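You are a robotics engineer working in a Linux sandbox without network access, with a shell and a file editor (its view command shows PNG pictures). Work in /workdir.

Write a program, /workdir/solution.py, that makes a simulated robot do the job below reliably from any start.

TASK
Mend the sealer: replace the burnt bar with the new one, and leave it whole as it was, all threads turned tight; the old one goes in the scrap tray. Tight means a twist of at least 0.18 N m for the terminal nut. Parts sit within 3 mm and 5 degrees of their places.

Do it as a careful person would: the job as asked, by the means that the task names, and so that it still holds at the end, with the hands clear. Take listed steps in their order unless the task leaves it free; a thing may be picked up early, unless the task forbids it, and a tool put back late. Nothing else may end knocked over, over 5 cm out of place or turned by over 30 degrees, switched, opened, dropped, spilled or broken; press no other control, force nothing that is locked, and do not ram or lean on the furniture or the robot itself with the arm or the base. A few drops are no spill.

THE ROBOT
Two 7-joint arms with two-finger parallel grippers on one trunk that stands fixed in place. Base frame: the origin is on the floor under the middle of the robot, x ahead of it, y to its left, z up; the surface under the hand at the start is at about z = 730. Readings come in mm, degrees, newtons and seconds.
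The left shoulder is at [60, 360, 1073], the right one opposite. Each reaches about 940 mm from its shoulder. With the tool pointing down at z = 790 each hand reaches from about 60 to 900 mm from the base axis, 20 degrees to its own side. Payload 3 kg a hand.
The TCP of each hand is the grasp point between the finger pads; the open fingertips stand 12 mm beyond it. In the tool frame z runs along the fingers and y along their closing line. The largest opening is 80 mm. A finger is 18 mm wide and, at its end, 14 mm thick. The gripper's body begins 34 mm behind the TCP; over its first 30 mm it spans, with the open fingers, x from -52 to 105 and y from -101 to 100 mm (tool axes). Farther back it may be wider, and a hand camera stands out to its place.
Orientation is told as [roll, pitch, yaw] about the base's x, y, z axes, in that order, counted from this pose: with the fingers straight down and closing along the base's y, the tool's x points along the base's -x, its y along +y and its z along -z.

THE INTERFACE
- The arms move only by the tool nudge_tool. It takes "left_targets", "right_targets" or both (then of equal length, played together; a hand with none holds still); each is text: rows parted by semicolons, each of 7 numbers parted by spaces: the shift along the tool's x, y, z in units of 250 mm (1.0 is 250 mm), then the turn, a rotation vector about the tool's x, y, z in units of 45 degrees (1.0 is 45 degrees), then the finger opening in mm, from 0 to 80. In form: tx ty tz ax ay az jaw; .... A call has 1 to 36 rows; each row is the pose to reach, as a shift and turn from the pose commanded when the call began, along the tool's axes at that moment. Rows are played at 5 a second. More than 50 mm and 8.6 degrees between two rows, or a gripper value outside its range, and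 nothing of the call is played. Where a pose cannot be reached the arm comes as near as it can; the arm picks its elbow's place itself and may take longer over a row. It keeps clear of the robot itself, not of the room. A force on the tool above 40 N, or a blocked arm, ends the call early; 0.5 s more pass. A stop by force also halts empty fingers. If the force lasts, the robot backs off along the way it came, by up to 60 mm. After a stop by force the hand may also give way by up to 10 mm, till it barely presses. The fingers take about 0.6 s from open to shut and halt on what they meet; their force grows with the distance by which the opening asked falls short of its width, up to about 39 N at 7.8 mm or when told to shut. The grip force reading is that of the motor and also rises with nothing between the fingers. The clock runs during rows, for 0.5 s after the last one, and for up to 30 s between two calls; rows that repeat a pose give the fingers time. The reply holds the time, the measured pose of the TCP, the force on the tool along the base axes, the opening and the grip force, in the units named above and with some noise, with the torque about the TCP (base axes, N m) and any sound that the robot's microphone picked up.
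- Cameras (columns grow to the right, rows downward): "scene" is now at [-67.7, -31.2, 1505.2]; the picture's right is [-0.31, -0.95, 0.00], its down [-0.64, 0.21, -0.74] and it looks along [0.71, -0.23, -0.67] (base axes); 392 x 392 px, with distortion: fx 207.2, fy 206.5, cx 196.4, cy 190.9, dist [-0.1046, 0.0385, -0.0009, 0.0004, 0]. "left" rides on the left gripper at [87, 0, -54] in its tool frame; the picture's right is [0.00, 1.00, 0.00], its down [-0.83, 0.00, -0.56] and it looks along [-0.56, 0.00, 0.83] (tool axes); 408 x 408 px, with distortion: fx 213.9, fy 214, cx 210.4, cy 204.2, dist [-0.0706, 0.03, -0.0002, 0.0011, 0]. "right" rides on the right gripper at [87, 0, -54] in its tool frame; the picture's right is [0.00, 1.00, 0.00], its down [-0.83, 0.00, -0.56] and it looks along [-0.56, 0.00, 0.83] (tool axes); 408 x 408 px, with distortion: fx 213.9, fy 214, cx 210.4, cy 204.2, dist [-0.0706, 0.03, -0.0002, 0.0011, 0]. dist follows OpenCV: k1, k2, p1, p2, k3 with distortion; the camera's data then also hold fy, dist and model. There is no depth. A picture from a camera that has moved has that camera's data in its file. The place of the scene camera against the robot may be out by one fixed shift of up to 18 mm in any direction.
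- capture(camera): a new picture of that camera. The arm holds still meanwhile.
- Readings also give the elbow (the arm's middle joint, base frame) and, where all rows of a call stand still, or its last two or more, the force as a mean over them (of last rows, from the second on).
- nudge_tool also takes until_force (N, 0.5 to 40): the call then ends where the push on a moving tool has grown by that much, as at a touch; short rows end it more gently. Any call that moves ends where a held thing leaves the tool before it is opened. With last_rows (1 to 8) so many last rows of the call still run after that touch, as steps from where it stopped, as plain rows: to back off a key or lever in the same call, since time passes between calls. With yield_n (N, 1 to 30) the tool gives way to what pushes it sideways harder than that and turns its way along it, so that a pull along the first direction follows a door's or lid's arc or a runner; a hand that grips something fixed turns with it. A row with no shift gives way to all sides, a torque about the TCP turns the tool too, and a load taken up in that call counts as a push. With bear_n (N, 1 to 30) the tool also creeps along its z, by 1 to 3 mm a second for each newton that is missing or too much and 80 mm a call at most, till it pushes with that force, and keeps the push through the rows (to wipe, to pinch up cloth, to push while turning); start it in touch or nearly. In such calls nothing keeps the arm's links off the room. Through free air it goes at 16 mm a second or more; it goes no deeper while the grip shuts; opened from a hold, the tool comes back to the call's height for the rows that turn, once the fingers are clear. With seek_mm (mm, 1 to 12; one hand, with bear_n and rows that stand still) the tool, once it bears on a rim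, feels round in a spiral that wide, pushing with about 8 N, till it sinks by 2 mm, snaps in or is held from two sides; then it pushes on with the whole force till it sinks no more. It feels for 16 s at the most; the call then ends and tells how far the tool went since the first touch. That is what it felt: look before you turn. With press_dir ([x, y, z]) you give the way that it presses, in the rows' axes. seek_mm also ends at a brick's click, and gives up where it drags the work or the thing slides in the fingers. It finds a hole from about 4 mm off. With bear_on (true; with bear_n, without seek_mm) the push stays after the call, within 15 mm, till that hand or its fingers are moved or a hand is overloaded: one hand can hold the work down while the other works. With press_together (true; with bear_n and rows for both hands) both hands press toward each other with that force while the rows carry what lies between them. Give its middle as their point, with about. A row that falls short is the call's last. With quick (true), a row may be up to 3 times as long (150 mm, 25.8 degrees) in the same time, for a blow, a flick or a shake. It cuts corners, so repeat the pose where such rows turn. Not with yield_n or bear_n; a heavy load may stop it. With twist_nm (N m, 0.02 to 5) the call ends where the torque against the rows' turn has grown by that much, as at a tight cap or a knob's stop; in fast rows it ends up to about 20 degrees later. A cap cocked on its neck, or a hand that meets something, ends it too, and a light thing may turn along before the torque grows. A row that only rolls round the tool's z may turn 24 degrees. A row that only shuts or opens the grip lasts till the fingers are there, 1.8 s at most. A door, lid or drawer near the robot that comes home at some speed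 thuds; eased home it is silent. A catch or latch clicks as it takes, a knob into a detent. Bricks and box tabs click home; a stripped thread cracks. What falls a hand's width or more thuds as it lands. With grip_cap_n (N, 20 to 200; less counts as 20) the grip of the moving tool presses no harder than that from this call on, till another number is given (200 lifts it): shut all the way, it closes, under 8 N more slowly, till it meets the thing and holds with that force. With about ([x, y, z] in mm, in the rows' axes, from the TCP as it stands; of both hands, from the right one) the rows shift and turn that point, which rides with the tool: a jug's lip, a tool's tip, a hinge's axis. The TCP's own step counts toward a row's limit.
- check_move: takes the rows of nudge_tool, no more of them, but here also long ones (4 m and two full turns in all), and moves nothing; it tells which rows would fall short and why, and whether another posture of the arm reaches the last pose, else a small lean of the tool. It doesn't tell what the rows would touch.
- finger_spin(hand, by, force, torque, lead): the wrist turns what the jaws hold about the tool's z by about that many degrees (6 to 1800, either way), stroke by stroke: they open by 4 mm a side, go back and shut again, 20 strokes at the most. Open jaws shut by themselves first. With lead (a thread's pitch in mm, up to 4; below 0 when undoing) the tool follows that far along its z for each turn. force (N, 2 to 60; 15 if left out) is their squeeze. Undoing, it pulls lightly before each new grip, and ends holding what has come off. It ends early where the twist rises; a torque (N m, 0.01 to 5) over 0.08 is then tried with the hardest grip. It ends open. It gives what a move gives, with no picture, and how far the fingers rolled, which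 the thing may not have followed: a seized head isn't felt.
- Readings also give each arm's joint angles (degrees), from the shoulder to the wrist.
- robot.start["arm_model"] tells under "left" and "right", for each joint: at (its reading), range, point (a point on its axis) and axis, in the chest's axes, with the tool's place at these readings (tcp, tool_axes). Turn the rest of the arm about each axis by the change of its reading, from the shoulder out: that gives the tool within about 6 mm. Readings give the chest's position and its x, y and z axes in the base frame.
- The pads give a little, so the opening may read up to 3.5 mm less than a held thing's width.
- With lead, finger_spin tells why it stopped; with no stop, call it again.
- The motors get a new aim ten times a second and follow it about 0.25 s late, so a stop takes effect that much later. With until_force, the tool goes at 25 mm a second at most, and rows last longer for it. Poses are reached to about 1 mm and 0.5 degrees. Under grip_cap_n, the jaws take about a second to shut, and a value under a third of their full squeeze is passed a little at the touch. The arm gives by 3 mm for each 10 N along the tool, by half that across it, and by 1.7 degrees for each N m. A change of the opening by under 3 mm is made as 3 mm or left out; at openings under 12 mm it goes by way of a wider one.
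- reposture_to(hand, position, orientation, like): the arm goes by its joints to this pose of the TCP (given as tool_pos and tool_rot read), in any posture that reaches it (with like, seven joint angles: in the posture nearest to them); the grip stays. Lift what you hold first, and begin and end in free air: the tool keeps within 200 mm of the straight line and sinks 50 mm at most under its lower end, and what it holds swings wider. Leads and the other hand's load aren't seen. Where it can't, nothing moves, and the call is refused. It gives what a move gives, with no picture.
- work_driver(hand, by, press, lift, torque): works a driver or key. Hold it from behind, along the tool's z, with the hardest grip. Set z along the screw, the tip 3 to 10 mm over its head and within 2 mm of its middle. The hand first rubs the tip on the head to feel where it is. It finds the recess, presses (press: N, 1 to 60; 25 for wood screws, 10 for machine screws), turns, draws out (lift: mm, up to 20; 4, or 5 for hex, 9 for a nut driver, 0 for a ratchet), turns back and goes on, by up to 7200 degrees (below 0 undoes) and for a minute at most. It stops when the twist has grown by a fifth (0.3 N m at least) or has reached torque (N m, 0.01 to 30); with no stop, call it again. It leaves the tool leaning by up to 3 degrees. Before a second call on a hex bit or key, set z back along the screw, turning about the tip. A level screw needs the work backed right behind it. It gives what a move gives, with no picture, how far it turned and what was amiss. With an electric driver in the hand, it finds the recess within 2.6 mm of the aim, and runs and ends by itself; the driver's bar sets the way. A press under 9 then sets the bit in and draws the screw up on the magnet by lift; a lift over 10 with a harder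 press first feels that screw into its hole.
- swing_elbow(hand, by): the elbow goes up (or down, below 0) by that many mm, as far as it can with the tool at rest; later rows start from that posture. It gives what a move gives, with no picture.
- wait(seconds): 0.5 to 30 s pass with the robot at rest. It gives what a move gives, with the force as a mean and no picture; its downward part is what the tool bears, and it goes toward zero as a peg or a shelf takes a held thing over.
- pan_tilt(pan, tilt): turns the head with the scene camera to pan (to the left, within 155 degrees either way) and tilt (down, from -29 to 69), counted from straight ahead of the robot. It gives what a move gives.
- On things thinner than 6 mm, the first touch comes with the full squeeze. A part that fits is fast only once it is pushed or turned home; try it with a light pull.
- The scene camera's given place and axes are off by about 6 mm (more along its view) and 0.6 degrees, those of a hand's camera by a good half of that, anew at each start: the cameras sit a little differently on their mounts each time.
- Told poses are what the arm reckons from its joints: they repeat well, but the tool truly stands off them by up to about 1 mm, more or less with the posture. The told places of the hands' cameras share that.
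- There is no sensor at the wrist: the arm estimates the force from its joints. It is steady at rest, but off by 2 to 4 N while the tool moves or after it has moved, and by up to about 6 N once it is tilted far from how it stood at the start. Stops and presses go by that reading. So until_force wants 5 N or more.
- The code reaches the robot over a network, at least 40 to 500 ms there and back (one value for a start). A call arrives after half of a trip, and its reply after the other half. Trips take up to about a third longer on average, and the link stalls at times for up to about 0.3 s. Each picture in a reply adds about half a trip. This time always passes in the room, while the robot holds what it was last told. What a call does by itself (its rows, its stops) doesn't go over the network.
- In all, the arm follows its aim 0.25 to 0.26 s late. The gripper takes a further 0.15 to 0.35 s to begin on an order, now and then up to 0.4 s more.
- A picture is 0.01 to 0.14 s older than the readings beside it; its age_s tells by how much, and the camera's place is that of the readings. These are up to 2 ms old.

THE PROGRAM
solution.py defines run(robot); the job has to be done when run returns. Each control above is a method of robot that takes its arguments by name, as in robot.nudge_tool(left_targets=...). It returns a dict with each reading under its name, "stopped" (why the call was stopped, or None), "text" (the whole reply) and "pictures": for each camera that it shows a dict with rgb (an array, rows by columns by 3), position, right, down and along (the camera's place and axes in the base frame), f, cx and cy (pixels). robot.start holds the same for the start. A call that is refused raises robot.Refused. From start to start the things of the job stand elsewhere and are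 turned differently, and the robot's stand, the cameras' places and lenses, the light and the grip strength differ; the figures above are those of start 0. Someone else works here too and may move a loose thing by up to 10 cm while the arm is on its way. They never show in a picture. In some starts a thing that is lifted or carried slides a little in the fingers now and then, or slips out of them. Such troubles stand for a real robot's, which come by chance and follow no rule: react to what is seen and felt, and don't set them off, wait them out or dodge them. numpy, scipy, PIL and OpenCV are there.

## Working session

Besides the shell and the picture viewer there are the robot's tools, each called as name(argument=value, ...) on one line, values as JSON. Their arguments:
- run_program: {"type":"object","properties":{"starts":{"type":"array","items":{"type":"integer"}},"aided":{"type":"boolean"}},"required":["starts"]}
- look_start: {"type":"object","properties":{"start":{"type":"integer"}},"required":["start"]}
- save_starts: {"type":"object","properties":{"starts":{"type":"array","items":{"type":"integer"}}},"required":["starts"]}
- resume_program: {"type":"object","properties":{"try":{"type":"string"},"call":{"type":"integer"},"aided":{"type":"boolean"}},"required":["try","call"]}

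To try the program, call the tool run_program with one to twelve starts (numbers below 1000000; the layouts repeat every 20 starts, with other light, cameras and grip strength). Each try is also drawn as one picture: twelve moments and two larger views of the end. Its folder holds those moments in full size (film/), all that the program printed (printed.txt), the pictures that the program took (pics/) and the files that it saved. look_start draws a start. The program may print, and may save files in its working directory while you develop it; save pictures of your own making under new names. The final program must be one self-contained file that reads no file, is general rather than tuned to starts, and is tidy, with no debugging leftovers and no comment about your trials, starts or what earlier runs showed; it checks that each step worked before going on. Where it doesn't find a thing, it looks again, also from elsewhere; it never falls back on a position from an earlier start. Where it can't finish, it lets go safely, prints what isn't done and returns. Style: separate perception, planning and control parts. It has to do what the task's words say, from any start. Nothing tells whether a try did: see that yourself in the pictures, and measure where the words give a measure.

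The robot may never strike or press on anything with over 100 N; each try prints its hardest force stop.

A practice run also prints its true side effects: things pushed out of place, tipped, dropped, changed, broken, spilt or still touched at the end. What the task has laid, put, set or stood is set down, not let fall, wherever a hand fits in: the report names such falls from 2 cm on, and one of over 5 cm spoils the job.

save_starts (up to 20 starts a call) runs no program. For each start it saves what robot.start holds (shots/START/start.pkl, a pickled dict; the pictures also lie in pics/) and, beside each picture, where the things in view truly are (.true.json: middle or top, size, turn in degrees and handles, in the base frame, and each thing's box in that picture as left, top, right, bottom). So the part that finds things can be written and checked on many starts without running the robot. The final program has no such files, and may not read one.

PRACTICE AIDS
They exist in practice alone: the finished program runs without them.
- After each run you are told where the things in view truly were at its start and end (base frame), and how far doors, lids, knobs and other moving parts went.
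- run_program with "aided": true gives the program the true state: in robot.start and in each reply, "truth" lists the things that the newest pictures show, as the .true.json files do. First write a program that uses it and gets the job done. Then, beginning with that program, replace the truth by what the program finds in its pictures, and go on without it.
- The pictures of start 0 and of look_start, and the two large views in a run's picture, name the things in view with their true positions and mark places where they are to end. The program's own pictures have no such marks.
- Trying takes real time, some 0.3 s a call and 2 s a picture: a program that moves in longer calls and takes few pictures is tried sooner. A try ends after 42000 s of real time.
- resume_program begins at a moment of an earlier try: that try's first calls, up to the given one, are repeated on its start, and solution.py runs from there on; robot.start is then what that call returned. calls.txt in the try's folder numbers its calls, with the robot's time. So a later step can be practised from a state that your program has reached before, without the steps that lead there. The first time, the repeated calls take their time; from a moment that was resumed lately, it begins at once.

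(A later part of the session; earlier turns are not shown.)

```bash
cd /workdir && cat src/a_head.py src/b_perc.py
```

```text
"""Mend the bag sealer: take off both terminal nuts, lay the burnt bar in the scrap tray,
set the new bar on the studs and screw the nuts tight again.

Lengths are in mm, angles in degrees, forces in N. The right arm works, the left one stands aside.
The file has four parts: perception, planning, control, and the job itself.
"""
import collections
import contextlib
import functools
import heapq
import itertools

import cv2
import numpy as np
from scipy import ndimage, optimize
from scipy.spatial.transform import Rotation

# Sizes of the parts. Heights on the sealer count from the table.
STUD_SPACING = 200.0
BODY_TOP, BED_TOP, STUD_TOP = 60.0, 64.0, 86.0
BED_LENGTH, BED_WIDTH = 240.0, 32.0
BAR_LENGTH, BAR_WIDTH, BAR_HEIGHT = 230.0, 24.0, 10.0
TAPE_LENGTH, TAPE_WIDTH = 170.0, 23.4
NUT_HEIGHT, NUT_WIDTH, RING_RADIUS = 15.0, 27.0, 8.85
RIM_HEIGHT, BOSS_WIDTH = 10.0, 19.0
NUT_TOP = BED_TOP + BAR_HEIGHT + NUT_HEIGHT
TRAY_LENGTH, TRAY_WIDTH, TRAY_RIM, TRAY_FLOOR, TRAY_WALL = 270.0, 75.0, 22.0, 4.0, 3.0
REST_LENGTH, REST_WIDTH, REST_HEIGHT = 156.0, 16.0, 12.0
PITCH, THREAD_LENGTH = 1.0, 5.6
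TABLE_ROUGHLY = 730.0

# The hand.
FINGERTIP = 12.0
NUT_OPENING, BAR_OPENING = 44.0, 40.0
SHOULDER, LEAST_REACH = np.array([60.0, -360.0]), 310.0

UP = np.array([0.0, 0.0, 1.0])
FINGERS_DOWN = np.diag([-1.0, 1.0, -1.0])
OLD_BAR, NEW_BAR, TRAY, NUTS = 'burnt bar', 'new bar', 'scrap tray', ('inner nut', 'outer nut')


class Setback(Exception):
    """A step went wrong in a way that a fresh look and another try may mend."""


class Slip(Setback):
    """A part has left the fingers, at about this frame."""

    def __init__(self, name, frame):
        super().__init__(f'the {name} slipped out of the fingers')
        self.name, self.frame = name, frame


def turn(vector):
    """Rotation matrix of a rotation vector in degrees."""
    return Rotation.from_rotvec(np.radians(vector)).as_matrix()


def turn_vector(matrix):
    return np.degrees(Rotation.from_matrix(matrix).as_rotvec())


def spin(yaw):
    return turn([0.0, 0.0, yaw])


def hand_axes(yaw, roll=0.0, pitch=0.0):
    """Tool axes with the fingers down, leant by roll and pitch and then turned by yaw."""
    return Rotation.from_euler('xyz', [roll, pitch, yaw], degrees=True).as_matrix() @ FINGERS_DOWN


def heading(vector):
    return float(np.degrees(np.arctan2(vector[1], vector[0])))


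def wrap(angle, period=360.0, about=0.0):
    """The equal angle that lies nearest to `about`."""
    return (angle - about + period / 2) % period - period / 2 + about


def unit(vector):
    return vector / np.linalg.norm(vector, axis=-1, keepdims=True)


def at_height(point, z):
    return np.array([point[0], point[1], z], float)


def apart(a, b):
    """Level distance of two points."""
    return float(np.hypot(a[0] - b[0], a[1] - b[1]))


class Pose:
    """A place and a set of axes (the columns of `axes`)."""

    def __init__(self, place, axes):
        self.place, self.axes = np.array(place, float), np.array(axes, float)

    def __matmul__(self, other):
        return Pose(self.to_outer(other.place), self.axes @ other.axes)

    def inverse(self):
        return Pose(-self.place @ self.axes, self.axes.T)

    def to_outer(self, points):
        return np.asarray(points, float) @ self.axes.T + self.place

    def to_inner(self, points):
        return (np.asarray(points, float) - self.place) @ self.axes

    def varied(self, change):
        """Shifted along and turned about its own axes by the six numbers of `change`."""
        return self @ Pose(change[:3], turn(change[3:6]))

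    def shifted(self, shift):
        return Pose(self.place + shift, self.axes)

    def raised(self, rise):
        return self.shifted(rise * UP)

    def backed(self, distance):
        return self.shifted(-distance * self.axes[:, 2])

    def turned(self, vector, about=(0.0, 0.0, 0.0)):
        """Turned about its own axes round one of its points."""
        return self @ Pose(about - turn(vector) @ about, turn(vector))

    @property
    def yaw(self):
        return heading(self.axes[:, 0])

    @property
    def tilt(self):
        return float(np.degrees(np.arccos(np.clip(self.axes[2, 2], -1, 1))))


NO_CHANGE = Pose(np.zeros(3), np.eye(3))


def circle(width, z=0.0, count=12):
    return np.array([spin(angle) @ (width / 2, 0, z) for angle in np.arange(count) * 360 / count])


NUT_RIM = np.vstack([circle(NUT_WIDTH + 0.6, z) for z in (0, -RIM_HEIGHT)])
NUT_BOSS = np.vstack([circle(BOSS_WIDTH, z) for z in (-RIM_HEIGHT, -NUT_HEIGHT)])
NUT_SHAPE = np.vstack([NUT_RIM, NUT_BOSS])


def top_face(bar):
    """The frame on whichever long face of a bar is up, and the width of that face."""
    turns = [bar.turned([angle, 0, 0], (0, 0, -BAR_HEIGHT / 2)) for angle in (0, 90, 180, 270)]
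    k = int(np.argmax([frame.axes[2, 2] for frame in turns]))
    return (turns[k].backed((BAR_HEIGHT - BAR_WIDTH) / 2), BAR_HEIGHT) if k % 2 else (turns[k], BAR_WIDTH)


def mean_pose(poses):
    return Pose(np.mean([pose.place for pose in poses], 0),
                Rotation.from_matrix([pose.axes for pose in poses]).mean().as_matrix())


# ============================================================================ perception

BLEED = 0.4


def white_balanced(rgb):
    """The picture as floats, scaled so that its commonest tint (the table's) is grey."""
    image = rgb.astype(np.float32)
    pixels = cv2.GaussianBlur(image, (0, 0), 1.5)[::4, ::4].reshape(-1, 3) + 4
    pixels = pixels[(pixels.min(1) > 20) & (pixels.max(1) < 250)]
    tints, grey = np.log(pixels / pixels[:, 1:2]), np.zeros(3)
    for spread in (0.5, 0.35, 0.25, 0.2):
        near = np.linalg.norm(tints - grey, axis=1) < spread
        if near.sum() > 50:
            grey = np.median(tints[near], axis=0)
    return image / np.exp(grey).astype(np.float32)


def camera_pose(picture):
    axes = np.array([picture['right'], picture['down'], picture['along']], float).T
    return Pose(picture['position'], Rotation.from_matrix(axes).as_matrix())


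def ramp(values, low, high):
    return np.clip((values - low) / (high - low), 0, 1)


def colour_maps(rgb):
    """Colour differences, whose steps mark edges, and each pixel's likeness (0 to 1) to the things."""
    colour = white_balanced(rgb)
    warm = colour[..., 0] - colour[..., 2]
    logs = np.log(cv2.GaussianBlur(colour, (0, 0), 0.8) + 4)
    red, yellow, blue = logs[..., 0] - logs[..., 1], logs[..., 1] - logs[..., 2], logs[..., 2] - logs[..., 0]
    light = logs.mean(2) - np.median(logs.mean(2))
    burnt = ramp(light, -0.4, -0.9) * ramp(red, 0.02, 0.14) * ramp(red, 0.65, 0.45)
    brass = ramp(yellow, 0.3, 0.8) * ramp(red, 0.8, 0.55)
    pale = 40 * np.minimum(logs[..., 0], logs[..., 1] + 0.2)
    sealer, tray = ramp(blue, 0.3, 0.7), ramp(red, 0.5, 0.9)
    dark, plain = np.median(logs.max(2)) - logs.max(2) + brass, 1.001 - np.maximum(sealer, tray)
    wood = ramp(red, 0.12, 0.22) * ramp(red, 0.6, 0.45) * ramp(yellow, 0.15, 0.3) * ramp(light, -0.8, -0.5)
    dull = 6 * np.clip(red, -0.06, 0.16) * ramp(red, 0.6, 0.4) * ramp(blue, 0.5, 0.2) * (1 - wood)
    beside = cv2.GaussianBlur(dark * plain, (0, 0), 8) / cv2.GaussianBlur(plain, (0, 0), 8)
    return {'warm': warm, 'tan': np.maximum(warm, 0), 'unblue': np.minimum(warm, 0), 'red': colour[..., 0],
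            'ruddy': colour[..., 0] - colour[..., 1], 'sooty': 60 * burnt, 'pale': 2 * pale, 'rusty': 30 * cv2.GaussianBlur(dull, (0, 0), 1),
            'dark': plain * dark + (1 - plain) * (beside - 0.2), 'clear': np.ones_like(light),
            'brass': brass, 'sealer': sealer, 'tray': tray, 'burnt': burnt, 'dull': dull, 'wood': wood * ramp(yellow - red, 0.2, 0.1),
            'tape': ramp(yellow, 0.15, 0.35) * ramp(yellow - red, 0.04, 0.14),
            'white': ramp(pale - cv2.medianBlur(pale.astype(np.uint8), 81), 4, 12)}


class View:
    """A picture, its colour maps, and the camera that took it."""

    def __init__(self, picture, correction=NO_CHANGE, tool=None, opening=80.0):
        self.told = camera_pose(picture)
        self.camera = self.told @ correction
        self.tool = tool
        self.focal = np.array([picture['f'], picture.get('fy', picture['f'])], float)
        self.centre = np.array([picture['cx'], picture['cy']], float)
        self.distortion = np.array(picture.get('dist', np.zeros(5)), float)
        self.maps = colour_maps(np.asarray(picture['rgb']))
        if tool is not None:
            gap = opening / 2
            for side in (-1, 1):
                self.hide(tool.to_outer([(x, side * y, z) for x in (-12, 12) for y, z in
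                                         ((gap, 14), (gap + 17, 14), (gap, -14), (gap + 5, -40), (gap + 45, -40))]))
            self.maps['clear'][int(self.project(tool.to_outer([[30.0, 0.0, -34.0]]))[0, 1]):] = 0

    def hide(self, points):
        """Take no notice of what a body round these points covers."""
        cv2.fillConvexPoly(self.maps['clear'], cv2.convexHull(self.project(points).astype(np.int32)), 0)

    def project(self, points, camera=None):
        local = (camera or self.camera).to_inner(points)
        x, y = np.moveaxis(np.clip(local[..., :2] / np.maximum(local[..., 2:], 1e-3), -2.5, 2.5), -1, 0)
        k1, k2, p1, p2, k3 = self.distortion
        r2 = x * x + y * y
        radial = 1 + r2 * (k1 + r2 * (k2 + r2 * k3))
        bent = np.stack([x * radial + 2 * p1 * x * y + p2 * (r2 + 2 * x * x),
                         y * radial + 2 * p2 * x * y + p1 * (r2 + 2 * y * y)], -1)
        return bent * self.focal + self.centre

    def pick(self, name, pixels):
        pixels = np.asarray(pixels, float)
        return ndimage.map_coordinates(self.maps[name], [pixels[..., 1], pixels[..., 0]], order=1)

    def shows(self, pixels):
        return self.pick('clear', pixels) > 0.99


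def mean_map(views, name, points):
    """A map's mean, over the views that show them, at points of the room. Zero where none does."""
    total, count = 0.0, 0
    for view in views:
        pixels = view.project(points)
        shown = view.shows(pixels)
        total, count = total + shown * view.pick(name, pixels), count + shown
    return total / np.maximum(count, 1)


class TopView:
    """One map of several views, as it falls on the level plane at height z."""

    def __init__(self, views, name, z, around, reach, cell):
        steps = np.arange(-reach, reach + cell / 2, cell)
        self.cell = cell
        self.points = np.stack(np.meshgrid(around[0] + steps, around[1] + steps, [z], indexing='ij'), -1)[:, :, 0]
        self.values = mean_map(views, name, self.points).astype(np.float32)

    def offsets(self, reach):
        steps = np.arange(-int(reach / self.cell), int(reach / self.cell) + 1) * self.cell
        return np.meshgrid(steps, steps, indexing='ij')

    def cover(self, eye, points, reach=27.0):
        """The stencil of a convex body that stands at the middle of the plane, as seen from the eye."""
        middle, half = self.points.mean((0, 1)), int(reach / self.cell)
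        flat = eye + (points - eye) * (middle[2] - eye[2]) / (points[:, 2:] - eye[2])
        corners = np.round(16 * ((flat - middle)[:, 1::-1] / self.cell + half)).astype(np.int32)
        return cv2.fillConvexPoly(np.zeros((2 * half + 1,) * 2, np.uint8), cv2.convexHull(corners), 1, shift=4) > 0

    def weighed(self, stencil):
        return cv2.filter2D(self.values, -1, stencil.astype(np.float32), borderType=cv2.BORDER_CONSTANT)

    def response(self, inside, outside):
        """Mean of the values under one stencil less their mean under another."""
        return self.weighed(inside / inside.sum() - outside / outside.sum())

    def peaks(self, score, spacing, least):
        """The cells of a score's peaks, highest first."""
        cells = np.argwhere((score == ndimage.maximum_filter(score, int(spacing / self.cell))) & (score > least))
        return sorted(map(tuple, cells), key=lambda cell: -score[cell])

    def boxes(self, length, width, yaws, margin, least, sign=1):
        """Scores and poses of the boxes that stand out from their surroundings, clearest first."""
        x, y = self.offsets(length / 2 + width / 2 + margin)
        scores = []
        for c, s in zip(np.cos(np.radians(yaws)), np.sin(np.radians(yaws))):
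            beyond = np.maximum(abs(x * c + y * s) - length / 2, abs(y * c - x * s) - width / 2)
            scores.append(sign * self.response(beyond <= 0, (beyond > 0) & (beyond < margin)))
        score, which = np.max(scores, 0), np.argmax(scores, 0)
        return [(score[cell], Pose(self.points[cell], spin(yaws[which[cell]]))) for cell in self.peaks(score, 50, least)]

    def best_box(self, *shape, least, sign=1):
        return next((pose for _, pose in self.boxes(*shape, least, sign)), None)

    def spots(self, radius, gap, least):
        """Scores and places of the discs that stand out from their surroundings, clearest first."""
        distance = np.hypot(*self.offsets(radius + gap + 5))
        score = self.response(distance < radius, (distance > radius + gap) & (distance < radius + gap + 5))
        return [(score[cell], self.points[cell]) for cell in self.peaks(score, 2.5 * radius, least)]


def ring_outline(eye):
    outward = circle(2, count=36)
    return outward * RING_RADIUS, outward


def box_outline(length, width, depth=0.0, corner=2.0):
    """The silhouette of a box whose top is centred on the origin, seen from `eye`."""
    def outline(eye):
        points, outward = [], []
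        for axis, half, span, count in ((0, length / 2, width, 12), (1, width / 2, length, 40)):
            for out in (np.eye(3)[axis], -np.eye(3)[axis]):
                run = np.linspace(corner - span / 2, span / 2 - corner, count)[:, None] * np.cross(UP, out)
                points.append(out * half + run - UP * depth * (eye @ out > half))
                outward.append(np.tile(out, (count, 1)))
        return np.vstack(points), np.vstack(outward)
    return outline


class Edges:
    """Where a colour map falls most steeply near each point of an outline."""

    def __init__(self, view, name, outline, pose, reach):
        points, outward = outline(pose.to_inner(view.camera.place))
        pixels = view.project(pose.to_outer(points))
        along = unit(view.project(pose.to_outer(points + 0.2 * np.cross(UP, outward))) - pixels + 1e-9)
        across = along[:, ::-1] * [1, -1]
        scale = ((view.project(pose.to_outer(points + 0.2 * outward)) - pixels) * across).sum(1) / 0.2
        across *= np.sign(scale)[:, None]
        steps = np.arange(-reach - 2, reach + 2.1, 0.5)
        line = pixels[:, None] + steps[:, None] * across[:, None]
        shown = view.shows(line)
        profile = np.mean([view.pick(name, line + k * along[:, None]) for k in (-1, 0, 1)], 0)
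        fall = -ndimage.gaussian_filter1d(profile, 2.0, axis=1, order=1, mode='nearest')
        fall = np.where(ndimage.minimum_filter1d(shown, 7, axis=1), fall, -np.inf)[:, 3:-3]
        rows, peak = np.arange(len(points)), 1 + fall[:, 1:-1].argmax(1)
        before, here, after = (fall[rows, peak + k] for k in (-1, 0, 1))
        visible = shown[:, abs(steps) <= 4].all(1)
        found = visible & (here >= before) & (here >= after) & (here > 0.6) & np.isfinite(before + after)
        before, here, after = before[found], here[found], after[found]
        offset = steps[3:-3][peak[found]] + 0.25 * (before - after) / np.minimum(before - 2 * here + after, -1e-6)
        self.view, self.points, self.across = view, points[found], across[found]
        self.pixels = pixels[found] + offset[:, None] * self.across
        telling = outward[:, :2] ** 2 * abs(scale)[:, None]
        self.telling, self.expected = telling[found], telling[visible].sum(0)

    def misfit(self, pose, bleed=0.0, camera=None):
        """Pixels by which the outline at a pose, widened by the colours' bleed, misses the edges."""
        pixels = self.view.project(pose.to_outer(self.points), camera)
        return ((pixels - self.pixels) * self.across).sum(1) + bleed


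def fitting_shares(edges, misfits):
    """How much of an outline's ends, and how much of its sides, lies on its edges."""
    telling = np.vstack([each.telling for each in edges])
    fitting = abs(misfits) < np.maximum(1.2, 0.7 * telling.sum(1))
    return telling[fitting].sum(0) / np.maximum(sum(each.expected for each in edges), 1.5)


def solve(misfit, slack, start=None, noise=0.4):
    """Robust least squares of pixel misfits. `slack` is how far each unknown may be from zero."""
    slack = np.asarray(slack, float)
    values = np.zeros(len(slack)) if start is None else start.copy()
    free = np.flatnonzero(slack)
    for tolerance in (4.0, 2.0, 1.0, 0.8, 0.8):
        base = misfit(values)
        slopes = np.stack([(misfit(values + 0.01 * np.eye(len(slack))[k]) - base) / 0.01 for k in free], 1)
        weights = 1 / (1 + (base / tolerance) ** 2) / noise ** 2
        normal = slopes.T * weights @ slopes + np.diag(slack[free] ** -2)
        values[free] -= np.linalg.solve(normal, slopes.T * weights @ base + values[free] / slack[free] ** 2)
    return values


def fit_outline(views, name, outline, guess, slack, reaches=(7, 4, 3)):
    """Move a pose till its outline lies on the pictures' edges. Gives it with the shares that fit."""
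    change = np.zeros(7)
    for reach in reaches:
        edges = [Edges(view, name, outline, guess.varied(change), reach) for view in views]

        def misfit(values):
            return np.concatenate([each.misfit(guess.varied(values), values[6]) for each in edges])
        change = solve(misfit, [*slack, BLEED], change)
    return guess.varied(change), fitting_shares(edges, misfit(change))
```

```bash
cd /workdir && cat src/c_find.py
```

```text
def find_rings(view, z, around, reach):
    """Centres of the nuts' brass rings that show on the plane at height z, clearest first."""
    return [place for _, place in TopView([view], 'brass', z, around, reach, 1.5).spots(RING_RADIUS, 2, 0.3)]


def fit_ring(view, centre, height_slack):
    pose, shares = fit_outline([view], 'warm', ring_outline, Pose(centre, np.eye(3)), [5, 5, height_slack, 0, 0, 0])
    return pose.place if shares.min() > 0.6 else None


def sight_ring(view, near, reach=45.0):
    """The edges of the brass ring that shows nearest to a point, or None."""
    for centre in sorted(find_rings(view, near[2], near, reach), key=lambda centre: apart(centre, near)):
        centre = fit_ring(view, centre, 6)
        if centre is not None:
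            return Edges(view, 'warm', ring_outline, Pose(centre, np.eye(3)), 3)
    return None


def locate_ring(views, near, reach=30.0):
    """The centre of a level ring that two or more views show near a point, or None."""
    edges = [each for each in (sight_ring(view, near, reach) for view in views) if each]

    def misfit(values):
        return np.concatenate([each.misfit(Pose(near + values[:3], np.eye(3)), values[3]) for each in edges])
    if len(edges) < 2:
        return None
    slack = [20, 20, 20, BLEED]
    values = solve(misfit, slack, solve(misfit, slack))
    return near + values[:3] if fitting_shares(edges, misfit(values)).min() > 0.6 else None


def find_dark_spots(views, z, around, reach):
    """Scores and places of the dark spots of a nut's size that the views show at height z."""
    disc = cv2.getStructuringElement(cv2.MORPH_ELLIPSE, (27, 27))
    total, count = 0.0, 0
    for view in views:
        top = TopView([view], 'dark', z, around, reach, 1.5)
        shown = view.shows(view.project(top.points))
        depth = cv2.morphologyEx(cv2.GaussianBlur(top.values, (0, 0), 1.5), cv2.MORPH_TOPHAT, disc)
        total, count = total + shown * np.minimum(depth, 0.6), count + shown
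    top.values = (total / np.maximum(count, 1.5)).astype(np.float32)
    return top.spots(10, 8, 0.12)


def guess_nuts(views, table, around, reach):
    """Scores and frames for where a brass ring or a dark spot hints at a nut, on the table or on a thing."""
    guesses = []
    for floor in table + np.array([0, 17, 68]):
        rings = TopView(views, 'brass', floor + NUT_HEIGHT, around, reach, 1.5).spots(RING_RADIUS, 2, 0.25)
        darks = find_dark_spots(views, floor + RIM_HEIGHT, around, reach)
        guesses += [(score, Pose(at_height(place, floor + NUT_HEIGHT), np.eye(3))) for score, place in rings + darks]
    return guesses


def nut_attitudes(floor):
    """Frames of a nut that rests on a point: on either face, leaning on its boss, or on its rim."""
    for yaw, tilt in [(0, 0), (0, 180), *itertools.product(range(0, 360, 10), (51, 90))]:
        frame = Pose(floor, spin(yaw) @ turn([0, tilt, 0])).backed(-NUT_HEIGHT / 2)
        yield frame.raised(floor[2] - frame.to_outer(NUT_SHAPE)[:, 2].min())


def match_nut(views, floor, reach):
    """Score and frame of the nut that best explains close views of the level ground round a point."""
    tops = [[TopView([view], name, floor[2] + 10, floor, reach + 27, 0.75) for name in ('dark', 'brass')] for view in views]
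    best = (-np.inf, None)
    for frame in nut_attitudes(floor):
        score = 0.0
        for view, (dark, brass) in zip(views, tops):
            eye = view.camera.place
            body = dark.cover(eye, frame.to_outer(NUT_RIM)) | dark.cover(eye, frame.to_outer(NUT_BOSS))
            ring = dark.cover(eye, frame.to_outer(circle(2 * RING_RADIUS))) & (frame.to_inner(eye)[2] > 15)
            inner, outer = (ndimage.distance_transform_edt(side) * dark.cell for side in (body, ~body))
            score += dark.response(body & (inner < 4), ~body & (outer < 3))
            score += (brass.weighed(2.0 * ring - body) - 0.4 * ring.sum()) / body.sum()
        score = np.where(np.hypot(*dark.offsets(reach + 27)) < reach, score, -np.inf) / len(views)
        peak = np.unravel_index(np.argmax(score), score.shape)
        if score[peak] > best[0]:
            best = (float(score[peak]), frame.shifted(at_height(dark.points[peak] - floor, 0)))
    return best


def see_nut(views, floor):
    """The frame of the nut that close views show near a point of a floor, or None."""
    centre = locate_ring(views, floor + NUT_HEIGHT * UP)
    if centre is not None:
        return Pose(centre, np.eye(3))
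    score, frame = match_nut(views, floor, 24)
    log('match', score, frame.place, frame.axes[:, 2])  #dbg
    return frame if score > 0.26 else None


def calibrate(sightings, centres):
    """Adjust the hand camera's mount and the nuts' centres together, so that all sightings agree.

    A sighting is the number of a nut and the edges of its ring in one picture. Gives the correction
    of the mount, the centres, and the share of the edges that fit.
    """
    def moved(values, k):
        return centres[k] + [values[7 + 2 * k], values[8 + 2 * k], 0]

    def misfit(values):
        return np.concatenate([edges.misfit(Pose(moved(values, k), np.eye(3)), values[6], edges.view.told.varied(values))
                               for k, edges in sightings])
    slack = [5, 5, 8, 0.5, 0.5, 0.5, BLEED] + [20] * 2 * len(centres)
    values = solve(misfit, slack, solve(misfit, slack))
    return NO_CHANGE.varied(values), [moved(values, k) for k in range(len(centres))], np.mean(abs(misfit(values)) < 1)


def sealer_between(inner, outer):
    """The sealer's frame: on the middle of its bed, x from the hinge toward the free end."""
    return Pose((inner + outer) / 2 - (NUT_TOP - BED_TOP) * UP, spin(heading(outer - inner)))


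def find_blue(view, table, around, reach):
    """Middle of the biggest blue thing of a sealer's size, or None."""
    top = TopView([view], 'sealer', table + BODY_TOP / 2, around, reach, 4.0)
    pose = top.best_box(330, 100, range(0, 180, 15), 30, least=0.2)
    return pose and pose.place


def find_sealer_by_nuts(view, table, around):
    """The sealer's frame from two rings at the studs' spacing that have its blue body under them."""
    flanks = [(x, y, -4) for x in range(-100, 101, 20) for y in (-30, 30)]
    hinge = [(x, y, -4) for x in (-145, -160, -175) for y in (-30, 30)]
    best = (0.8, None)
    for inner, outer in itertools.permutations(find_rings(view, table + NUT_TOP, around, 320), 2):
        if abs(apart(inner, outer) - STUD_SPACING) < 14:
            frame = sealer_between(inner, outer)
            score = sum(np.mean(mean_map([view], 'sealer', frame.to_outer(points)) > 0.5) for points in (flanks, hinge))
            best = max(best, (score, frame), key=lambda pair: pair[0])
    return best[1]


def fit_bed(views, guess):
    """The sealer's frame from the outline of its grey bed, first by colour and then by brightness, or None."""
    outline, slack = box_outline(BED_LENGTH, BED_WIDTH, BED_TOP - BODY_TOP), [4, 4, 0, 0, 0, 2]
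    rough, coloured = fit_outline(views, 'unblue', outline, guess, slack, (12, 6))
    frame, shares = fit_outline(views, 'red', outline, rough, slack, (3, 3))
    log('bed', (frame.place - guess.place)[:2], frame.yaw - guess.yaw, frame.place, coloured, shares)  #dbg
    return frame if shares[0] > 0.3 and shares[1] > 0.5 and coloured.min() > 0.2 else None


def find_sealer_by_bed(views, last):
    """The sealer's rough frame from the grey bed on its blue body, looked for round its last frame."""
    top = TopView(views, 'sealer', last.place[2], last.place, 280, 2.0)
    return top.best_box(BED_LENGTH, BED_WIDTH, last.yaw + np.arange(-30, 31, 2), 14, least=0.35, sign=-1)


def fit_tray(views, guess):
    """The scrap tray's frame, on the middle of its rim, or None if it isn't near the guess."""
    pose, shares = fit_outline(views, 'ruddy', box_outline(TRAY_LENGTH, TRAY_WIDTH, TRAY_RIM, corner=10), guess,
                               [10, 10, 0, 0, 0, 4], (10, 5, 3))
    log('tray', pose.place, pose.yaw, shares)  #dbg
    return pose if shares.min() > 0.4 else None


def find_tray(views, table, around, reach):
    top = TopView(views, 'tray', table + TRAY_RIM / 2, around, reach, 3.0)
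    guess = top.best_box(TRAY_LENGTH, TRAY_WIDTH + 8, range(0, 180, 4), 15, least=0.3)
    return guess and fit_tray(views, guess.raised(TRAY_RIM / 2))


def find_rest(views, last):
    """The frame on top of the wooden bar rest, looked for round its last frame, or None."""
    top = TopView(views, 'wood', last.place[2], last.place, 200, 2.0)
    return top.best_box(REST_LENGTH, REST_WIDTH, last.yaw + np.arange(-45, 46, 3), 12, least=0.4)


# A face of a bar: the map that shows it, the map in which its edges are sharpest, its size, and how far
# down the bar's flanks look the same.
Face = collections.namedtuple('Face', 'likeness edges length width depth', defaults=[0.0])
TAPED = {OLD_BAR: Face('burnt', 'sooty', TAPE_LENGTH, TAPE_WIDTH), NEW_BAR: Face('tape', 'tan', TAPE_LENGTH, TAPE_WIDTH)}
BARE = {OLD_BAR: [Face('dull', 'rusty', BAR_LENGTH, *size) for size in itertools.permutations((BAR_WIDTH, BAR_HEIGHT))],
        NEW_BAR: [Face('white', 'pale', BAR_LENGTH, width) for width in (BAR_WIDTH, BAR_HEIGHT)]}


def fit_face(views, face, guess, slack, reaches):
    """The frame on the middle of a bar's face, and the shares of its outline that fit."""
    return fit_outline(views, face.edges, box_outline(face.length, face.width, face.depth), guess, slack, reaches)


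def guess_faces(views, face, heights, around, reach, least):
    """Scores and frames for where a level face may be at one of the heights, the likeliest first."""
    tops = (TopView(views, face.likeness, z, around, reach, 2.5) for z in heights)
    return sorted((guess for top in tops for guess in top.boxes(face.length, face.width, range(0, 180, 3), 10, least)),
                  key=lambda guess: -guess[0])


def guess_bare_bars(views, name, table, around, reach):
    """Scores and frames for the upper face of a bar that shows its metal, flat or on edge."""
    return guess_faces(views, BARE[name][0]._replace(width=20), table + np.array([12, 24, 74]), around, reach, 0.15)


def find_taped_bar(views, name, table, around, reach):
    """The frame of a bar that lies or leans with its tape up, or None."""
    guesses = guess_faces(views, TAPED[name], table + np.array([12, 26, 48, 72, 92]), around, reach, 0.35)
    fits = [fit_face(views, TAPED[name], guess, [10, 10, 15, 1, 12, 5], (10, 7, 4, 3)) for _, guess in guesses[:3]]
    frame, shares = max(fits, key=lambda fit: fit[1].min(), default=(None, np.zeros(2)))
    log('bar', name, np.array([g[0] for g in guesses[:3]]), frame and (frame.place, frame.yaw, frame.tilt), shares)  #dbg
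    return frame if shares.min() > 0.5 and frame.place[2] > table + 4 else None


def standing_out(views, face, frame):
    """By how much more the views look like a face at its frame than just beside it."""
    def likeness(*offsets):
        return np.mean(mean_map(facing, face.likeness, frame.to_outer([(x, y, 0) for x in range(-80, 81, 8) for y in offsets])))
    facing, beside = [view for view in views if frame.to_inner(view.camera.place)[2] > 0], face.width / 2 + 7
    return likeness(-face.width / 4, 0, face.width / 4) - likeness(-beside, beside)


def fit_bar(views, name, guess, table):
    """A bar's frame from close views along it, given the rough frame of the face that is up, or None."""
    slack, reaches, taped = [6, 6, 8, 3, 5, 3], (16, 8, 4, 3), TAPED[name]
    frame, shares = fit_face(views, taped, guess, slack, reaches)
    log('taped', frame.place, frame.yaw, frame.axes[:, 2], shares, standing_out(views, taped, frame))  #dbg
    if shares[1] > 0.6 and shares[0] > 0.3 and standing_out(views, taped, frame) > 0.5:
        return frame
    for bare in BARE[name]:
        depth = BAR_WIDTH + BAR_HEIGHT - bare.width
        frame, shares = fit_face(views, bare, guess.raised(max(table + depth - guess.place[2], 0)), slack, reaches)
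        log('bare', bare.width, frame.place, frame.yaw, frame.axes[:, 2], shares, standing_out(views, bare, frame), standing_out(views, taped, frame))  #dbg
        if shares[1] > 0.5 and shares[0] > 0.3 and standing_out(views, bare, frame) > 0.2 and frame.place[2] > table + depth - 5:
            if bare.width == BAR_WIDTH:
                return frame if name == OLD_BAR else frame.turned([180, 0, 0], (0, 0, -depth / 2))
            sides = [frame.backed(depth / 2).turned([roll, 0, 0]).backed(-BAR_HEIGHT / 2) for roll in (90, -90)]
            return max(sides, key=lambda side: standing_out(views, taped, side))
    return None


def see_bar(views, name, guess, table):
    """The frame of the bar that close views show at or near a guess for its upper face, or None."""
    def guesses():
        yield guess
        yield find_taped_bar(views, name, table, guess.place, 160)
        yield from (face for _, face in guess_bare_bars(views, name, table, guess.place, 160)[:2])
    return next(filter(None, (fit_bar(views, name, face, table) for face in guesses() if face)), None)
```

```bash
cd /workdir && cat src/d_plan.py
```

```text
# ============================================================================ planning

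def yaw_range(place):
    """The yaws that the right wrist can take over a place."""
    bearing = heading(place[:2] - SHOULDER)
    return bearing - 113, bearing + 195


def hand_at(place, yaw, roll=0.0, pitch=0.0):
    return Pose(place, hand_axes(yaw, roll, pitch))


def hand_angles(tool):
    """Yaw, roll and pitch of a tool pose, the yaw counted the way the wrist winds."""
    roll, pitch, yaw = Rotation.from_matrix(tool.axes @ FINGERS_DOWN).as_euler('xyz', degrees=True)
    return np.array([wrap(yaw, about=np.mean(yaw_range(tool.place))), roll, pitch])


def wrist_allows(tool):
    lowest, highest = yaw_range(tool.place)
    return lowest < hand_angles(tool)[0] < highest


def line(start, goal, step, angle_step):
    """Evenly spaced tool poses from just after `start` to `goal`."""
    first, last = hand_angles(start), hand_angles(goal)
    count = int(np.ceil(max(np.linalg.norm(goal.place - start.place) / step,
                            np.linalg.norm(last - first) / angle_step, 1) - 1e-6))
    return [hand_at(start.place + t * (goal.place - start.place), *(first + t * (last - first)))
            for t in np.linspace(0, 1, count + 1)[1:]]


def box_surface(low, high, spacing):
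    steps = [np.linspace(a, b, int(np.ceil((b - a) / spacing)) + 1) for a, b in zip(low, high)]
    grid = np.stack(np.meshgrid(*steps, indexing='ij'), -1).reshape(-1, 3)
    return grid[(np.isclose(grid, low) | np.isclose(grid, high)).any(1)]


HAND_BODY = np.vstack([box_surface(*part) for part in (
    ((-20, -102, -60), (20, 102, -34), 8), ((-32, -104, -150), (32, 104, -60), 16), ((-54, -18, -84), (-20, 18, -44), 9),
    ((74, -18, -84), (92, 18, -46), 9), ((32, -18, -105), (108, 18, -57), 12), ((-62, -62, -330), (62, 62, -105), 22))])
BAR_SHAPE = box_surface((-BAR_LENGTH / 2, -BAR_WIDTH / 2, -BAR_HEIGHT), (BAR_LENGTH / 2, BAR_WIDTH / 2, 0), 8)
SHAPES = {OLD_BAR: BAR_SHAPE, NEW_BAR: BAR_SHAPE, NUTS[0]: NUT_SHAPE, NUTS[1]: NUT_SHAPE}


@functools.lru_cache
def finger_points(opening):
    pad = box_surface((-9, opening / 2, -12), (9, opening / 2 + 14, FINGERTIP), 6)
    link = box_surface((-11, opening / 2 + 4, -34), (11, opening / 2 + 24, -20), 8)
    finger = np.vstack([pad, link])
    return np.vstack([finger, finger * [1, -1, 1]])


def hand_points(opening):
    return np.vstack([HAND_BODY, finger_points(opening)])


DRAG_OPENINGS = {OLD_BAR: 70.0, NEW_BAR: 70.0, NUTS[0]: 0.0, NUTS[1]: 0.0}
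Grip = collections.namedtuple('Grip', 'tool width opening')
NUT_PITCHES, BAR_ROLLS = range(-30, 49, 6), range(-28, 29, 4)


def bar_grips(bar):
    """Grips on a loose bar, the most upright and central first."""
    face, width = top_face(bar)
    choices = itertools.product(BAR_ROLLS[1:-1], range(-105, 106, 15), (1.0, 3.5, 6.0), (0, 180), (16, 7))
    for roll, offset, height, yaw, slack in sorted(
            choices, key=lambda c: abs(c[0]) + 0.3 * abs(c[1]) + 1.4 * c[2] + 0.05 * c[3] - 0.6 * c[4]):
        yield Grip(face @ hand_at([offset, 0, height], yaw, roll), width, width + slack)


def nut_grips(nut, facing):
    """Grips on a loose nut, first the plainest of those from which leaning the hand turns it most upright."""
    def cost(choice):
        yaw, pitch, rise, slack = choice
        upright = max((hand_axes(0, 0, lean) @ hand_axes(yaw, 0, pitch).T @ axis)[2] for lean in NUT_PITCHES)
        return 0.02 * abs(wrap(yaw - facing)) + 0.1 * abs(pitch) + 0.6 * rise - 0.4 * slack - 60 * upright
    axis, rim = nut.axes[:, 2], nut.to_outer([0, 0, -RIM_HEIGHT / 2])
    floor = nut.to_outer(NUT_SHAPE)[:, 2].min()
    on_side = abs(axis[2]) < 0.7
    yaws = heading(axis) + np.arange(0, 360, 90) if on_side else facing + np.arange(0, 360, 15)
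    for yaw, pitch, rise, slack in sorted(itertools.product(yaws, NUT_PITCHES[:11], (0, 3, 5), (17, 7)), key=cost):
        axes = hand_axes(yaw, 0, pitch)
        width = NUT_HEIGHT if abs(axes[:, 1] @ axis) > 0.7 else NUT_WIDTH
        height = max(rim[2] + 4, floor + 2 - (finger_points(width) @ axes[2]).min())
        yield Grip(Pose(at_height(rim, height + rise), axes), width, width + slack)


def plain_grips(name, frame, slack):
    """A few upright grips with room to spare: where one of them fits, a part is easy to take."""
    if name in NUTS:
        top = at_height(middle_of(name, frame), frame.to_outer(NUT_SHAPE)[:, 2].min() + NUT_HEIGHT)
        return [Grip(hand_at(top, yaw), NUT_WIDTH, NUT_WIDTH + slack) for yaw in (0, 45, 90, 135)]
    face, width = top_face(frame)
    return [Grip(hand_at(face.to_outer([offset, 0, 4.5]), face.yaw), width, width + slack) for offset in (-90, -45, 0, 45, 90)]


def presses(name, frame):
    """Poses with the fingertips on top of a part, the most upright and central first."""
    if name in NUTS:
        top = at_height(middle_of(name, frame), frame.to_outer(NUT_SHAPE)[:, 2].max())
        tops = [Pose(top, spin(yaw)) for yaw in range(-90, 90, 30)]
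    else:
        tops = [top_face(frame)[0].varied([along, 0, 0, 0, 0, 0]) for along in (0, 45, -45)]
    return [hand_at(top.to_outer([0, aside, 0.15 * abs(pitch)]), top.yaw + yaw, 0, pitch).backed(FINGERTIP)
            for pitch in (0, 14, -14) for aside in (0, 6, -6) for top in tops for yaw in (-90, 90)]


def held_squarely(name, in_hand):
    """Whether a part sits between the fingers well enough to be put in its place."""
    lean = Pose(in_hand.place, FINGERS_DOWN @ in_hand.axes).tilt
    return lean < 5 if name in NUTS else lean < 14 and abs(in_hand.place[0]) < 35


def middle_of(name, frame):
    return frame.to_outer(SHAPES[name]).mean(0)


def box(frame, low, high):
    low, high = np.array(low, float), np.array(high, float)
    return frame @ Pose((low + high) / 2, np.eye(3)), (high - low) / 2


def distances(boxes, points):
    """Each point's distance (columns) from each box (rows); below zero inside it."""
    places, axes, halves = (np.array(each) for each in zip(*((frame.place, frame.axes, half) for frame, half in boxes)))
    x, y, z = np.moveaxis(abs(axes.transpose(0, 2, 1) @ (points.T - places[..., None])) - halves[..., None], 1, 0)
    outside = np.sqrt(np.maximum(x, 0) ** 2 + np.maximum(y, 0) ** 2 + np.maximum(z, 0) ** 2)
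    return outside + np.minimum(np.maximum(np.maximum(x, y), z), 0)


def has_room(grip, solids):
    """Whether the hand can come in to a grip and shut without touching any of the boxes."""
    coming = [(grip.tool.backed(distance), points, margin) for points, margin in ((finger_points(grip.opening), 1.2), (HAND_BODY, 4))
              for distance in (0, 12, 30)]
    return all(distances(solids, tool.to_outer(points)).min() > margin
               for tool, points, margin in coming + [(grip.tool, finger_points(grip.width), 1.2)]) and wrist_allows(grip.tool)


def alike(one, other):
    """Whether two hand poses put the fingers in about the same places."""
    return np.linalg.norm(one.place - other.place) < 25 and abs(one.axes[:, 1] @ other.axes[:, 1]) > 0.98


class Bench:
    """What is known of the things on the table, and the room that they leave."""

    def __init__(self):
        self.table = TABLE_ROUGHLY
        self.sealer = self.tray = self.rest = None
        self.mounted = {OLD_BAR, *NUTS}
        self.loose = {}

    def stud(self, k, height=NUT_TOP):
        """A point on the axis of the inner (0) or outer (1) stud, so high over the table."""
        return self.sealer.to_outer([(k - 0.5) * STUD_SPACING, 0, height - BED_TOP])

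    @property
    def front(self):
        """The level direction from the sealer toward the robot."""
        side = self.sealer.axes[:, 1]
        return -side * np.sign(side @ self.sealer.place)

    @property
    def middle(self):
        return self.sealer.place + 150 * self.front

    def aligned(self, frame):
        """The frame of a long thing, turned end for end if need be, so that it points the sealer's way."""
        return frame if frame.axes[:, 0] @ self.sealer.axes[:, 0] > 0 else frame.turned([0, 0, 180])

    def in_tray(self, name):
        """Whether a loose part lies on the tray's floor."""
        if name not in self.loose or not self.tray:
            return False
        x, y, z = self.tray.to_inner(self.loose[name].to_outer(SHAPES[name])).T
        return abs(x).max() < TRAY_LENGTH / 2 + 2 and abs(y).max() < TRAY_WIDTH / 2 + 2 and z.mean() < -4

    def note(self, name, frame):
        """Note a closely seen part: as mounted if it sits on its studs, else as loose."""
        if name in NUTS:
            stud = self.stud(NUTS.index(name), STUD_TOP)
            mounted = frame.tilt < 5 and apart(frame.place, stud) < 4 and frame.place[2] < stud[2] + NUT_HEIGHT - 3
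        else:
            frame = self.aligned(frame)
            ends = (self.sealer.inverse() @ frame).to_outer([(x, 0, 0) for x in (-STUD_SPACING / 2, STUD_SPACING / 2)])
            mounted = frame.tilt < 10 and abs(abs(ends) - [STUD_SPACING / 2, 0, BAR_HEIGHT]).max() < 3
            log('lies', name, frame.place, frame.yaw, frame.axes[:, 2], ends.ravel(), mounted)  #dbg
        self.loose[name] = frame
        if mounted:
            self.mounted.add(name)
            del self.loose[name]

    def note_fall(self, name, frame):
        """Expect a part that has slipped to lie right under where it was."""
        self.loose.pop(name, None)
        solids, shape = self.solids(), frame.to_outer(SHAPES[name])
        drop = next((drop for drop in range(0, 400, 2) if distances(solids, shape - drop * UP).min() < 1), 0)
        self.loose[name] = frame.raised(-drop)

    def lies_low(self, name):
        """Whether a loose part lies on the table itself, or a bar on something no higher than its rest."""
        top = self.loose[name].to_outer(SHAPES[name])[:, 2].max() - self.table
        return top < (NUT_HEIGHT + 3 if name in NUTS else REST_HEIGHT + BAR_HEIGHT + 6)

    def _sealer_boxes(self):
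        """The sealer with what is mounted on it, its raised press arm, its leaflet, and the next workplace."""
        frame, bar = self.sealer, BAR_HEIGHT * bool(self.mounted & {OLD_BAR, NEW_BAR})
        press_arm = frame @ Pose([-175, 0, 40], turn([0, -10, 0]))
        leaflet = Pose(at_height(frame.place - 50 * self.front, self.table), spin(heading(-self.front)) @ turn([0, 36, 0]))
        boxes = [box(frame, (-202, -42, -BED_TOP), (130, 42, -4)), box(frame, (-110, -49, -50), (-70, 49, -18)),
                 box(frame, (-120, -16, -4), (120, 16, 0)), box(frame, (-115, -12, 0), (115, 12, bar)),
                 box(frame, (-202, -24, -4), (-154, 24, 52)), box(press_arm, (-25, -20, 0), (20, 20, 270)),
                 box(leaflet, (0, -380, 0), (40, 600, 330)), box(frame, (275, -250, -BED_TOP), (900, 250, 40))]
        for nut, x in zip(NUTS, (-STUD_SPACING / 2, STUD_SPACING / 2)):
            radius, top = (14, NUT_TOP + THREAD_LENGTH) if nut in self.mounted else (3, STUD_TOP)
            boxes.append(box(frame, (x - radius, -radius, 0), (x + radius, radius, top - BED_TOP)))
        return boxes

    def boxes(self, without=None):
        """All things on the table as boxes, but for one loose part."""
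        boxes = self._sealer_boxes() if self.sealer else []
        if self.tray:
            x, y, z, wall = TRAY_LENGTH / 2, TRAY_WIDTH / 2, -TRAY_RIM, TRAY_WALL
            boxes += [box(self.tray, low, high) for low, high in (
                ((-x, -y, z), (x, y, z + TRAY_FLOOR)), ((-x, -y, z), (wall - x, y, 0)), ((x - wall, -y, z), (x, y, 0)),
                ((-x, -y, z), (x, wall - y, 0)), ((-x, y - wall, z), (x, y, 0)))]
        if self.rest:
            boxes += [box(self.rest, (-80, -8, -REST_HEIGHT), (80, 8, 0))]
            boxes += [box(self.rest, (x - 10, -23, -REST_HEIGHT), (x + 10, 23, 0)) for x in (-70, 70)]
        return boxes + [box(frame, SHAPES[name].min(0), SHAPES[name].max(0))
                        for name, frame in self.loose.items() if name != without]

    def solids(self, without=None):
        return self.boxes(without) + [box(Pose(self.table * UP, np.eye(3)), (250, -2000, -50), (2000, 2000, 0))]

    def room(self, tools, points, without=None):
        """The least distance that points fixed to the tool keep from all things at these poses."""
        solids = self.solids(without)
        return min(distances(solids, tool.to_outer(points)).min() for tool in tools)

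    def in_work_area(self, place):
        return abs(self.sealer.to_inner(place)[0]) < 275 and (place - self.sealer.place) @ self.front > -70 and place[0] > 280

    def could_lie(self, name, frame):
        """Whether a part could lie about there: in the work area, borne by something, and not where another is."""
        shape, middle = frame.to_outer(SHAPES[name]), middle_of(name, frame)
        others = [middle_of(other, pose) for other, pose in self.loose.items() if other != name]
        others += [self.stud(k) for k in (0, 1) if NUTS[k] in self.mounted and name in NUTS]
        half = 0 if name in NUTS else 0.4 * BAR_LENGTH
        floors = [self.floor(middle + along * frame.axes[:, 0], name)[2] for along in (-half, 0, half)]
        return (self.in_work_area(middle) and min(floors) - 13 < shape[:, 2].min() < max(floors) + 16
                and all(apart(other, middle) > 20 for other in others))

    def floor(self, place, without=None):
        """The point of the table, or of a low thing on it, that lies under a place."""
        column = at_height(place, self.table) + np.arange(-1, NUT_TOP + 10)[:, None] * UP
        inside = distances(self.solids(without), column).min(0) < 0.01
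        return column[inside][-1] if inside.any() else column[0]

    def stand(self, place, yaw):
        """The lowest pose over a place in which the open hand has room, or None."""
        tools = (hand_at(place + rise * UP, yaw) for rise in range(0, 121, 10))
        return next((tool for tool in tools if wrist_allows(tool) and self.room([tool], hand_points(80)) > 14), None)

    def route(self, start, goal, points, margin):
        """Corner poses of the shortest way over and round all things, or None.

        A thing that is nearer than the margin at an end of the way may be as near close to that end.
        """
        solids = self.solids()
        gaps = [distances(solids, end.to_outer(points)).min(1) - 0.5 for end in (start, goal)]
        low, back = max(start.place[2], goal.place[2]), self.front if self.sealer else -np.eye(3)[0]
        nearest = min(LEAST_REACH, apart(start.place, SHOULDER) - 1, apart(goal.place, SHOULDER) - 1)
        ways = [[goal]]
        for rise in (0, 8, 20, 40, 70, 110, 160):
            first, last = (Pose(at_height(end.place, low + rise), end.axes) for end in (start, goal))
            ways.append([first, last, goal])
            for out in (50, 110, 190):
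                early, late = first.shifted(out * back), last.shifted(out * back)
                turn_early, turn_late = [early, Pose(early.place, goal.axes)], [Pose(late.place, start.axes), late]
                ways += [[first, *middle, last, goal] for middle in (turn_early, turn_late, turn_early + [late], [early] + turn_late)]

        def length(way):
            return sum(np.linalg.norm(b.place - a.place) for a, b in zip([start] + way, way))

        def free(pose):
            need = np.minimum(*(gap + 0.12 * apart(pose.place, end.place) for gap, end in zip(gaps, (start, goal))))
            return (apart(pose.place, SHOULDER) > nearest
                    and (distances(solids, pose.to_outer(points)).min(1) >= np.minimum(need, margin)).all())
        for way in sorted(ways, key=length):
            if all(free(pose) for a, b in zip([start] + way, way) for pose in line(a, b, 8, 6)):
                return way
        return None

    def grips(self, name):
        """The grips that the hand has room for on a loose part, best first."""
        frame, solids = self.loose[name], self.solids(name)
        grips = nut_grips(frame, heading(-self.front)) if name in NUTS else bar_grips(frame)
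        return (grip for grip in grips if has_room(grip, solids))

    def way_out(self, name):
        """The moves by which a hemmed-in part can slide over the table till a plain grip has room. May be empty."""
        def move(cell):
            turned = spin(2 * cell[2])
            return Pose(middle - turned @ middle + self.sealer.axes @ (10 * cell[0], 4 * cell[1], 0), turned)

        def steps_to_open(there):
            x, y, _ = self.sealer.to_inner(there.to_outer([grip.tool.place for grip in plain])).T
            return max(min((160 - x.max()) / 10, (150 - abs(y).max()) / 4), 0)
        frame, boxes, solids = self.loose[name], self.boxes(name), self.solids(name)
        shape, middle = frame.to_outer(SHAPES[name]), middle_of(name, frame)
        plain = plain_grips(name, frame, 10 if self.in_tray(name) else 22)
        least = np.minimum(distances(boxes, shape).min(1), 0) - 1
        steps = [(1, 0, 0), (-1, 0, 0), (0, 1, 0), (0, -1, 0)] + ([] if name in NUTS else [(0, 0, 1), (0, 0, -1)])
        queue, known = [(0.0, 0.0, [(0, 0, 0)])], {(0, 0, 0)}
        while queue and len(known) < 8000:
            _, cost, path = heapq.heappop(queue)
            here = move(path[-1])
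            if any(has_room(grip._replace(tool=here @ grip.tool), solids) for grip in plain):
                return [move(cell) for cell in path[1:]]
            for cell in {tuple(a + b for a, b in zip(path[-1], step)) for step in steps} - known:
                known.add(cell)
                there = move(cell)
                gaps = distances(boxes, there.to_outer(shape)).min(1)
                if (gaps > least).all() and self.in_work_area(there.to_outer(middle)):
                    total = cost + 1 + abs(cell[2]) / 10 + 4 / (1 + max(gaps.min(), 0))
                    heapq.heappush(queue, (total + 2.5 * (name not in NUTS) * steps_to_open(there), total, path + [cell]))
        return []

    def drags(self, name):
        """Poses with the fingertips on a hemmed-in part, each with as much of its way out as the hand can follow."""
        def free(tool):
            return wrist_allows(tool) and distances(solids, tool.to_outer(points)).min() > 2.5
        frame, moves, solids, points = self.loose[name], self.way_out(name), self.solids(name), hand_points(DRAG_OPENINGS[name])
        drags = [(tool, list(itertools.takewhile(lambda move: free(move @ tool), moves)))
                 for tool in presses(name, frame) if free(tool) and free(tool.raised(25))]
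        return sorted((drag for drag in drags if drag[1]), key=lambda drag: -len(drag[1]))

    def parkings(self, name, in_hand, opening, near):
        """Hand poses that set a held part on the open table, as nearly upright as the hand can lean, best first."""
        def lowest(lean, points):
            return (points @ hand_axes(0, *lean)[2]).min()

        def merit(lean):
            up = (hand_axes(0, *lean) @ in_hand.axes)[2, 2]
            return (up if name in NUTS else max(up, -up - 0.3)) - 0.001 * np.hypot(*lean)
        shape, boxes = in_hand.to_outer(SHAPES[name]), self.boxes()
        tips = np.vstack([shape, finger_points(opening)])
        leans = [(0, pitch) for pitch in NUT_PITCHES] if name in NUTS else [(roll, 0) for roll in BAR_ROLLS]
        lean = max((lean for lean in leans if lowest(lean, HAND_BODY) > lowest(lean, tips) + 4), key=merit, default=(0, 0))
        axes = hand_axes(heading(-self.front) if name in NUTS and abs(lean[1]) < 10 else self.sealer.yaw, *lean)
        spots = [self.sealer.place + along * self.sealer.axes[:, 0] + out * self.front
                 for along in range(-200, 161, 20) for out in range(170, 371, 20)]
        spots = sorted((spot for spot in spots if spot[0] > 310 and apart(spot, SHOULDER) > LEAST_REACH + 40),
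                       key=lambda spot: apart(spot, near))
        for (least, most), spot in itertools.product(((45, np.inf), (28, 45), (14, 28)), spots):
            tool = Pose(at_height(spot - axes @ shape.mean(0), self.table - lowest(lean, tips)), axes)
            if least < distances(boxes, tool.to_outer(shape)).min() <= most and distances(boxes, tool.to_outer(HAND_BODY)).min() > 9:
                yield tool

    def tray_release(self, in_hand):
        """The most upright hand pose that lays the held bar on the tray's floor and has room, or None."""
        choices = itertools.product((0, -4, 4, -8, 8, -12, 12, -16, 16, -20, 20, -25, 25), (0, -10, 10), (0, -4, 4))
        for roll, along, across in sorted(choices, key=lambda c: abs(c[0]) + 0.4 * abs(c[1]) + abs(c[2])):
            bar = self.tray @ Pose([along, across, 0], turn([roll, 0, 0]))
            tool = bar @ in_hand.inverse()
            lowest = min(bar.to_outer(BAR_SHAPE)[:, 2].min(), tool.to_outer(finger_points(BAR_WIDTH))[:, 2].min())
            tool = tool.raised(self.table + TRAY_FLOOR - lowest)
            way = [tool.raised(rise) for rise in (4, 15, 40)]
            if self.room(way, HAND_BODY) > 7 and self.room(way, finger_points(BAR_WIDTH)) > 3:
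                return tool
        return None

    def stroke_range(self, k):
        """The yaws between which the hand can swing over a stud: the press arm hems in the inner one."""
        facing = heading(-self.front)
        if k == 1:
            return facing - 60, facing + 60
        lowest, highest = yaw_range(self.stud(k))
        toward_hinge = wrap(self.sealer.yaw + 180, about=facing)
        return max(lowest, toward_hinge - 22), min(highest, toward_hinge + 38)

    def nut_yaw(self, k):
        """The hand's yaw for lifting a nut off a stud and for setting it on."""
        yaws = self.stroke_range(k)
        return np.mean(yaws) if k == 1 else yaws[1]
```

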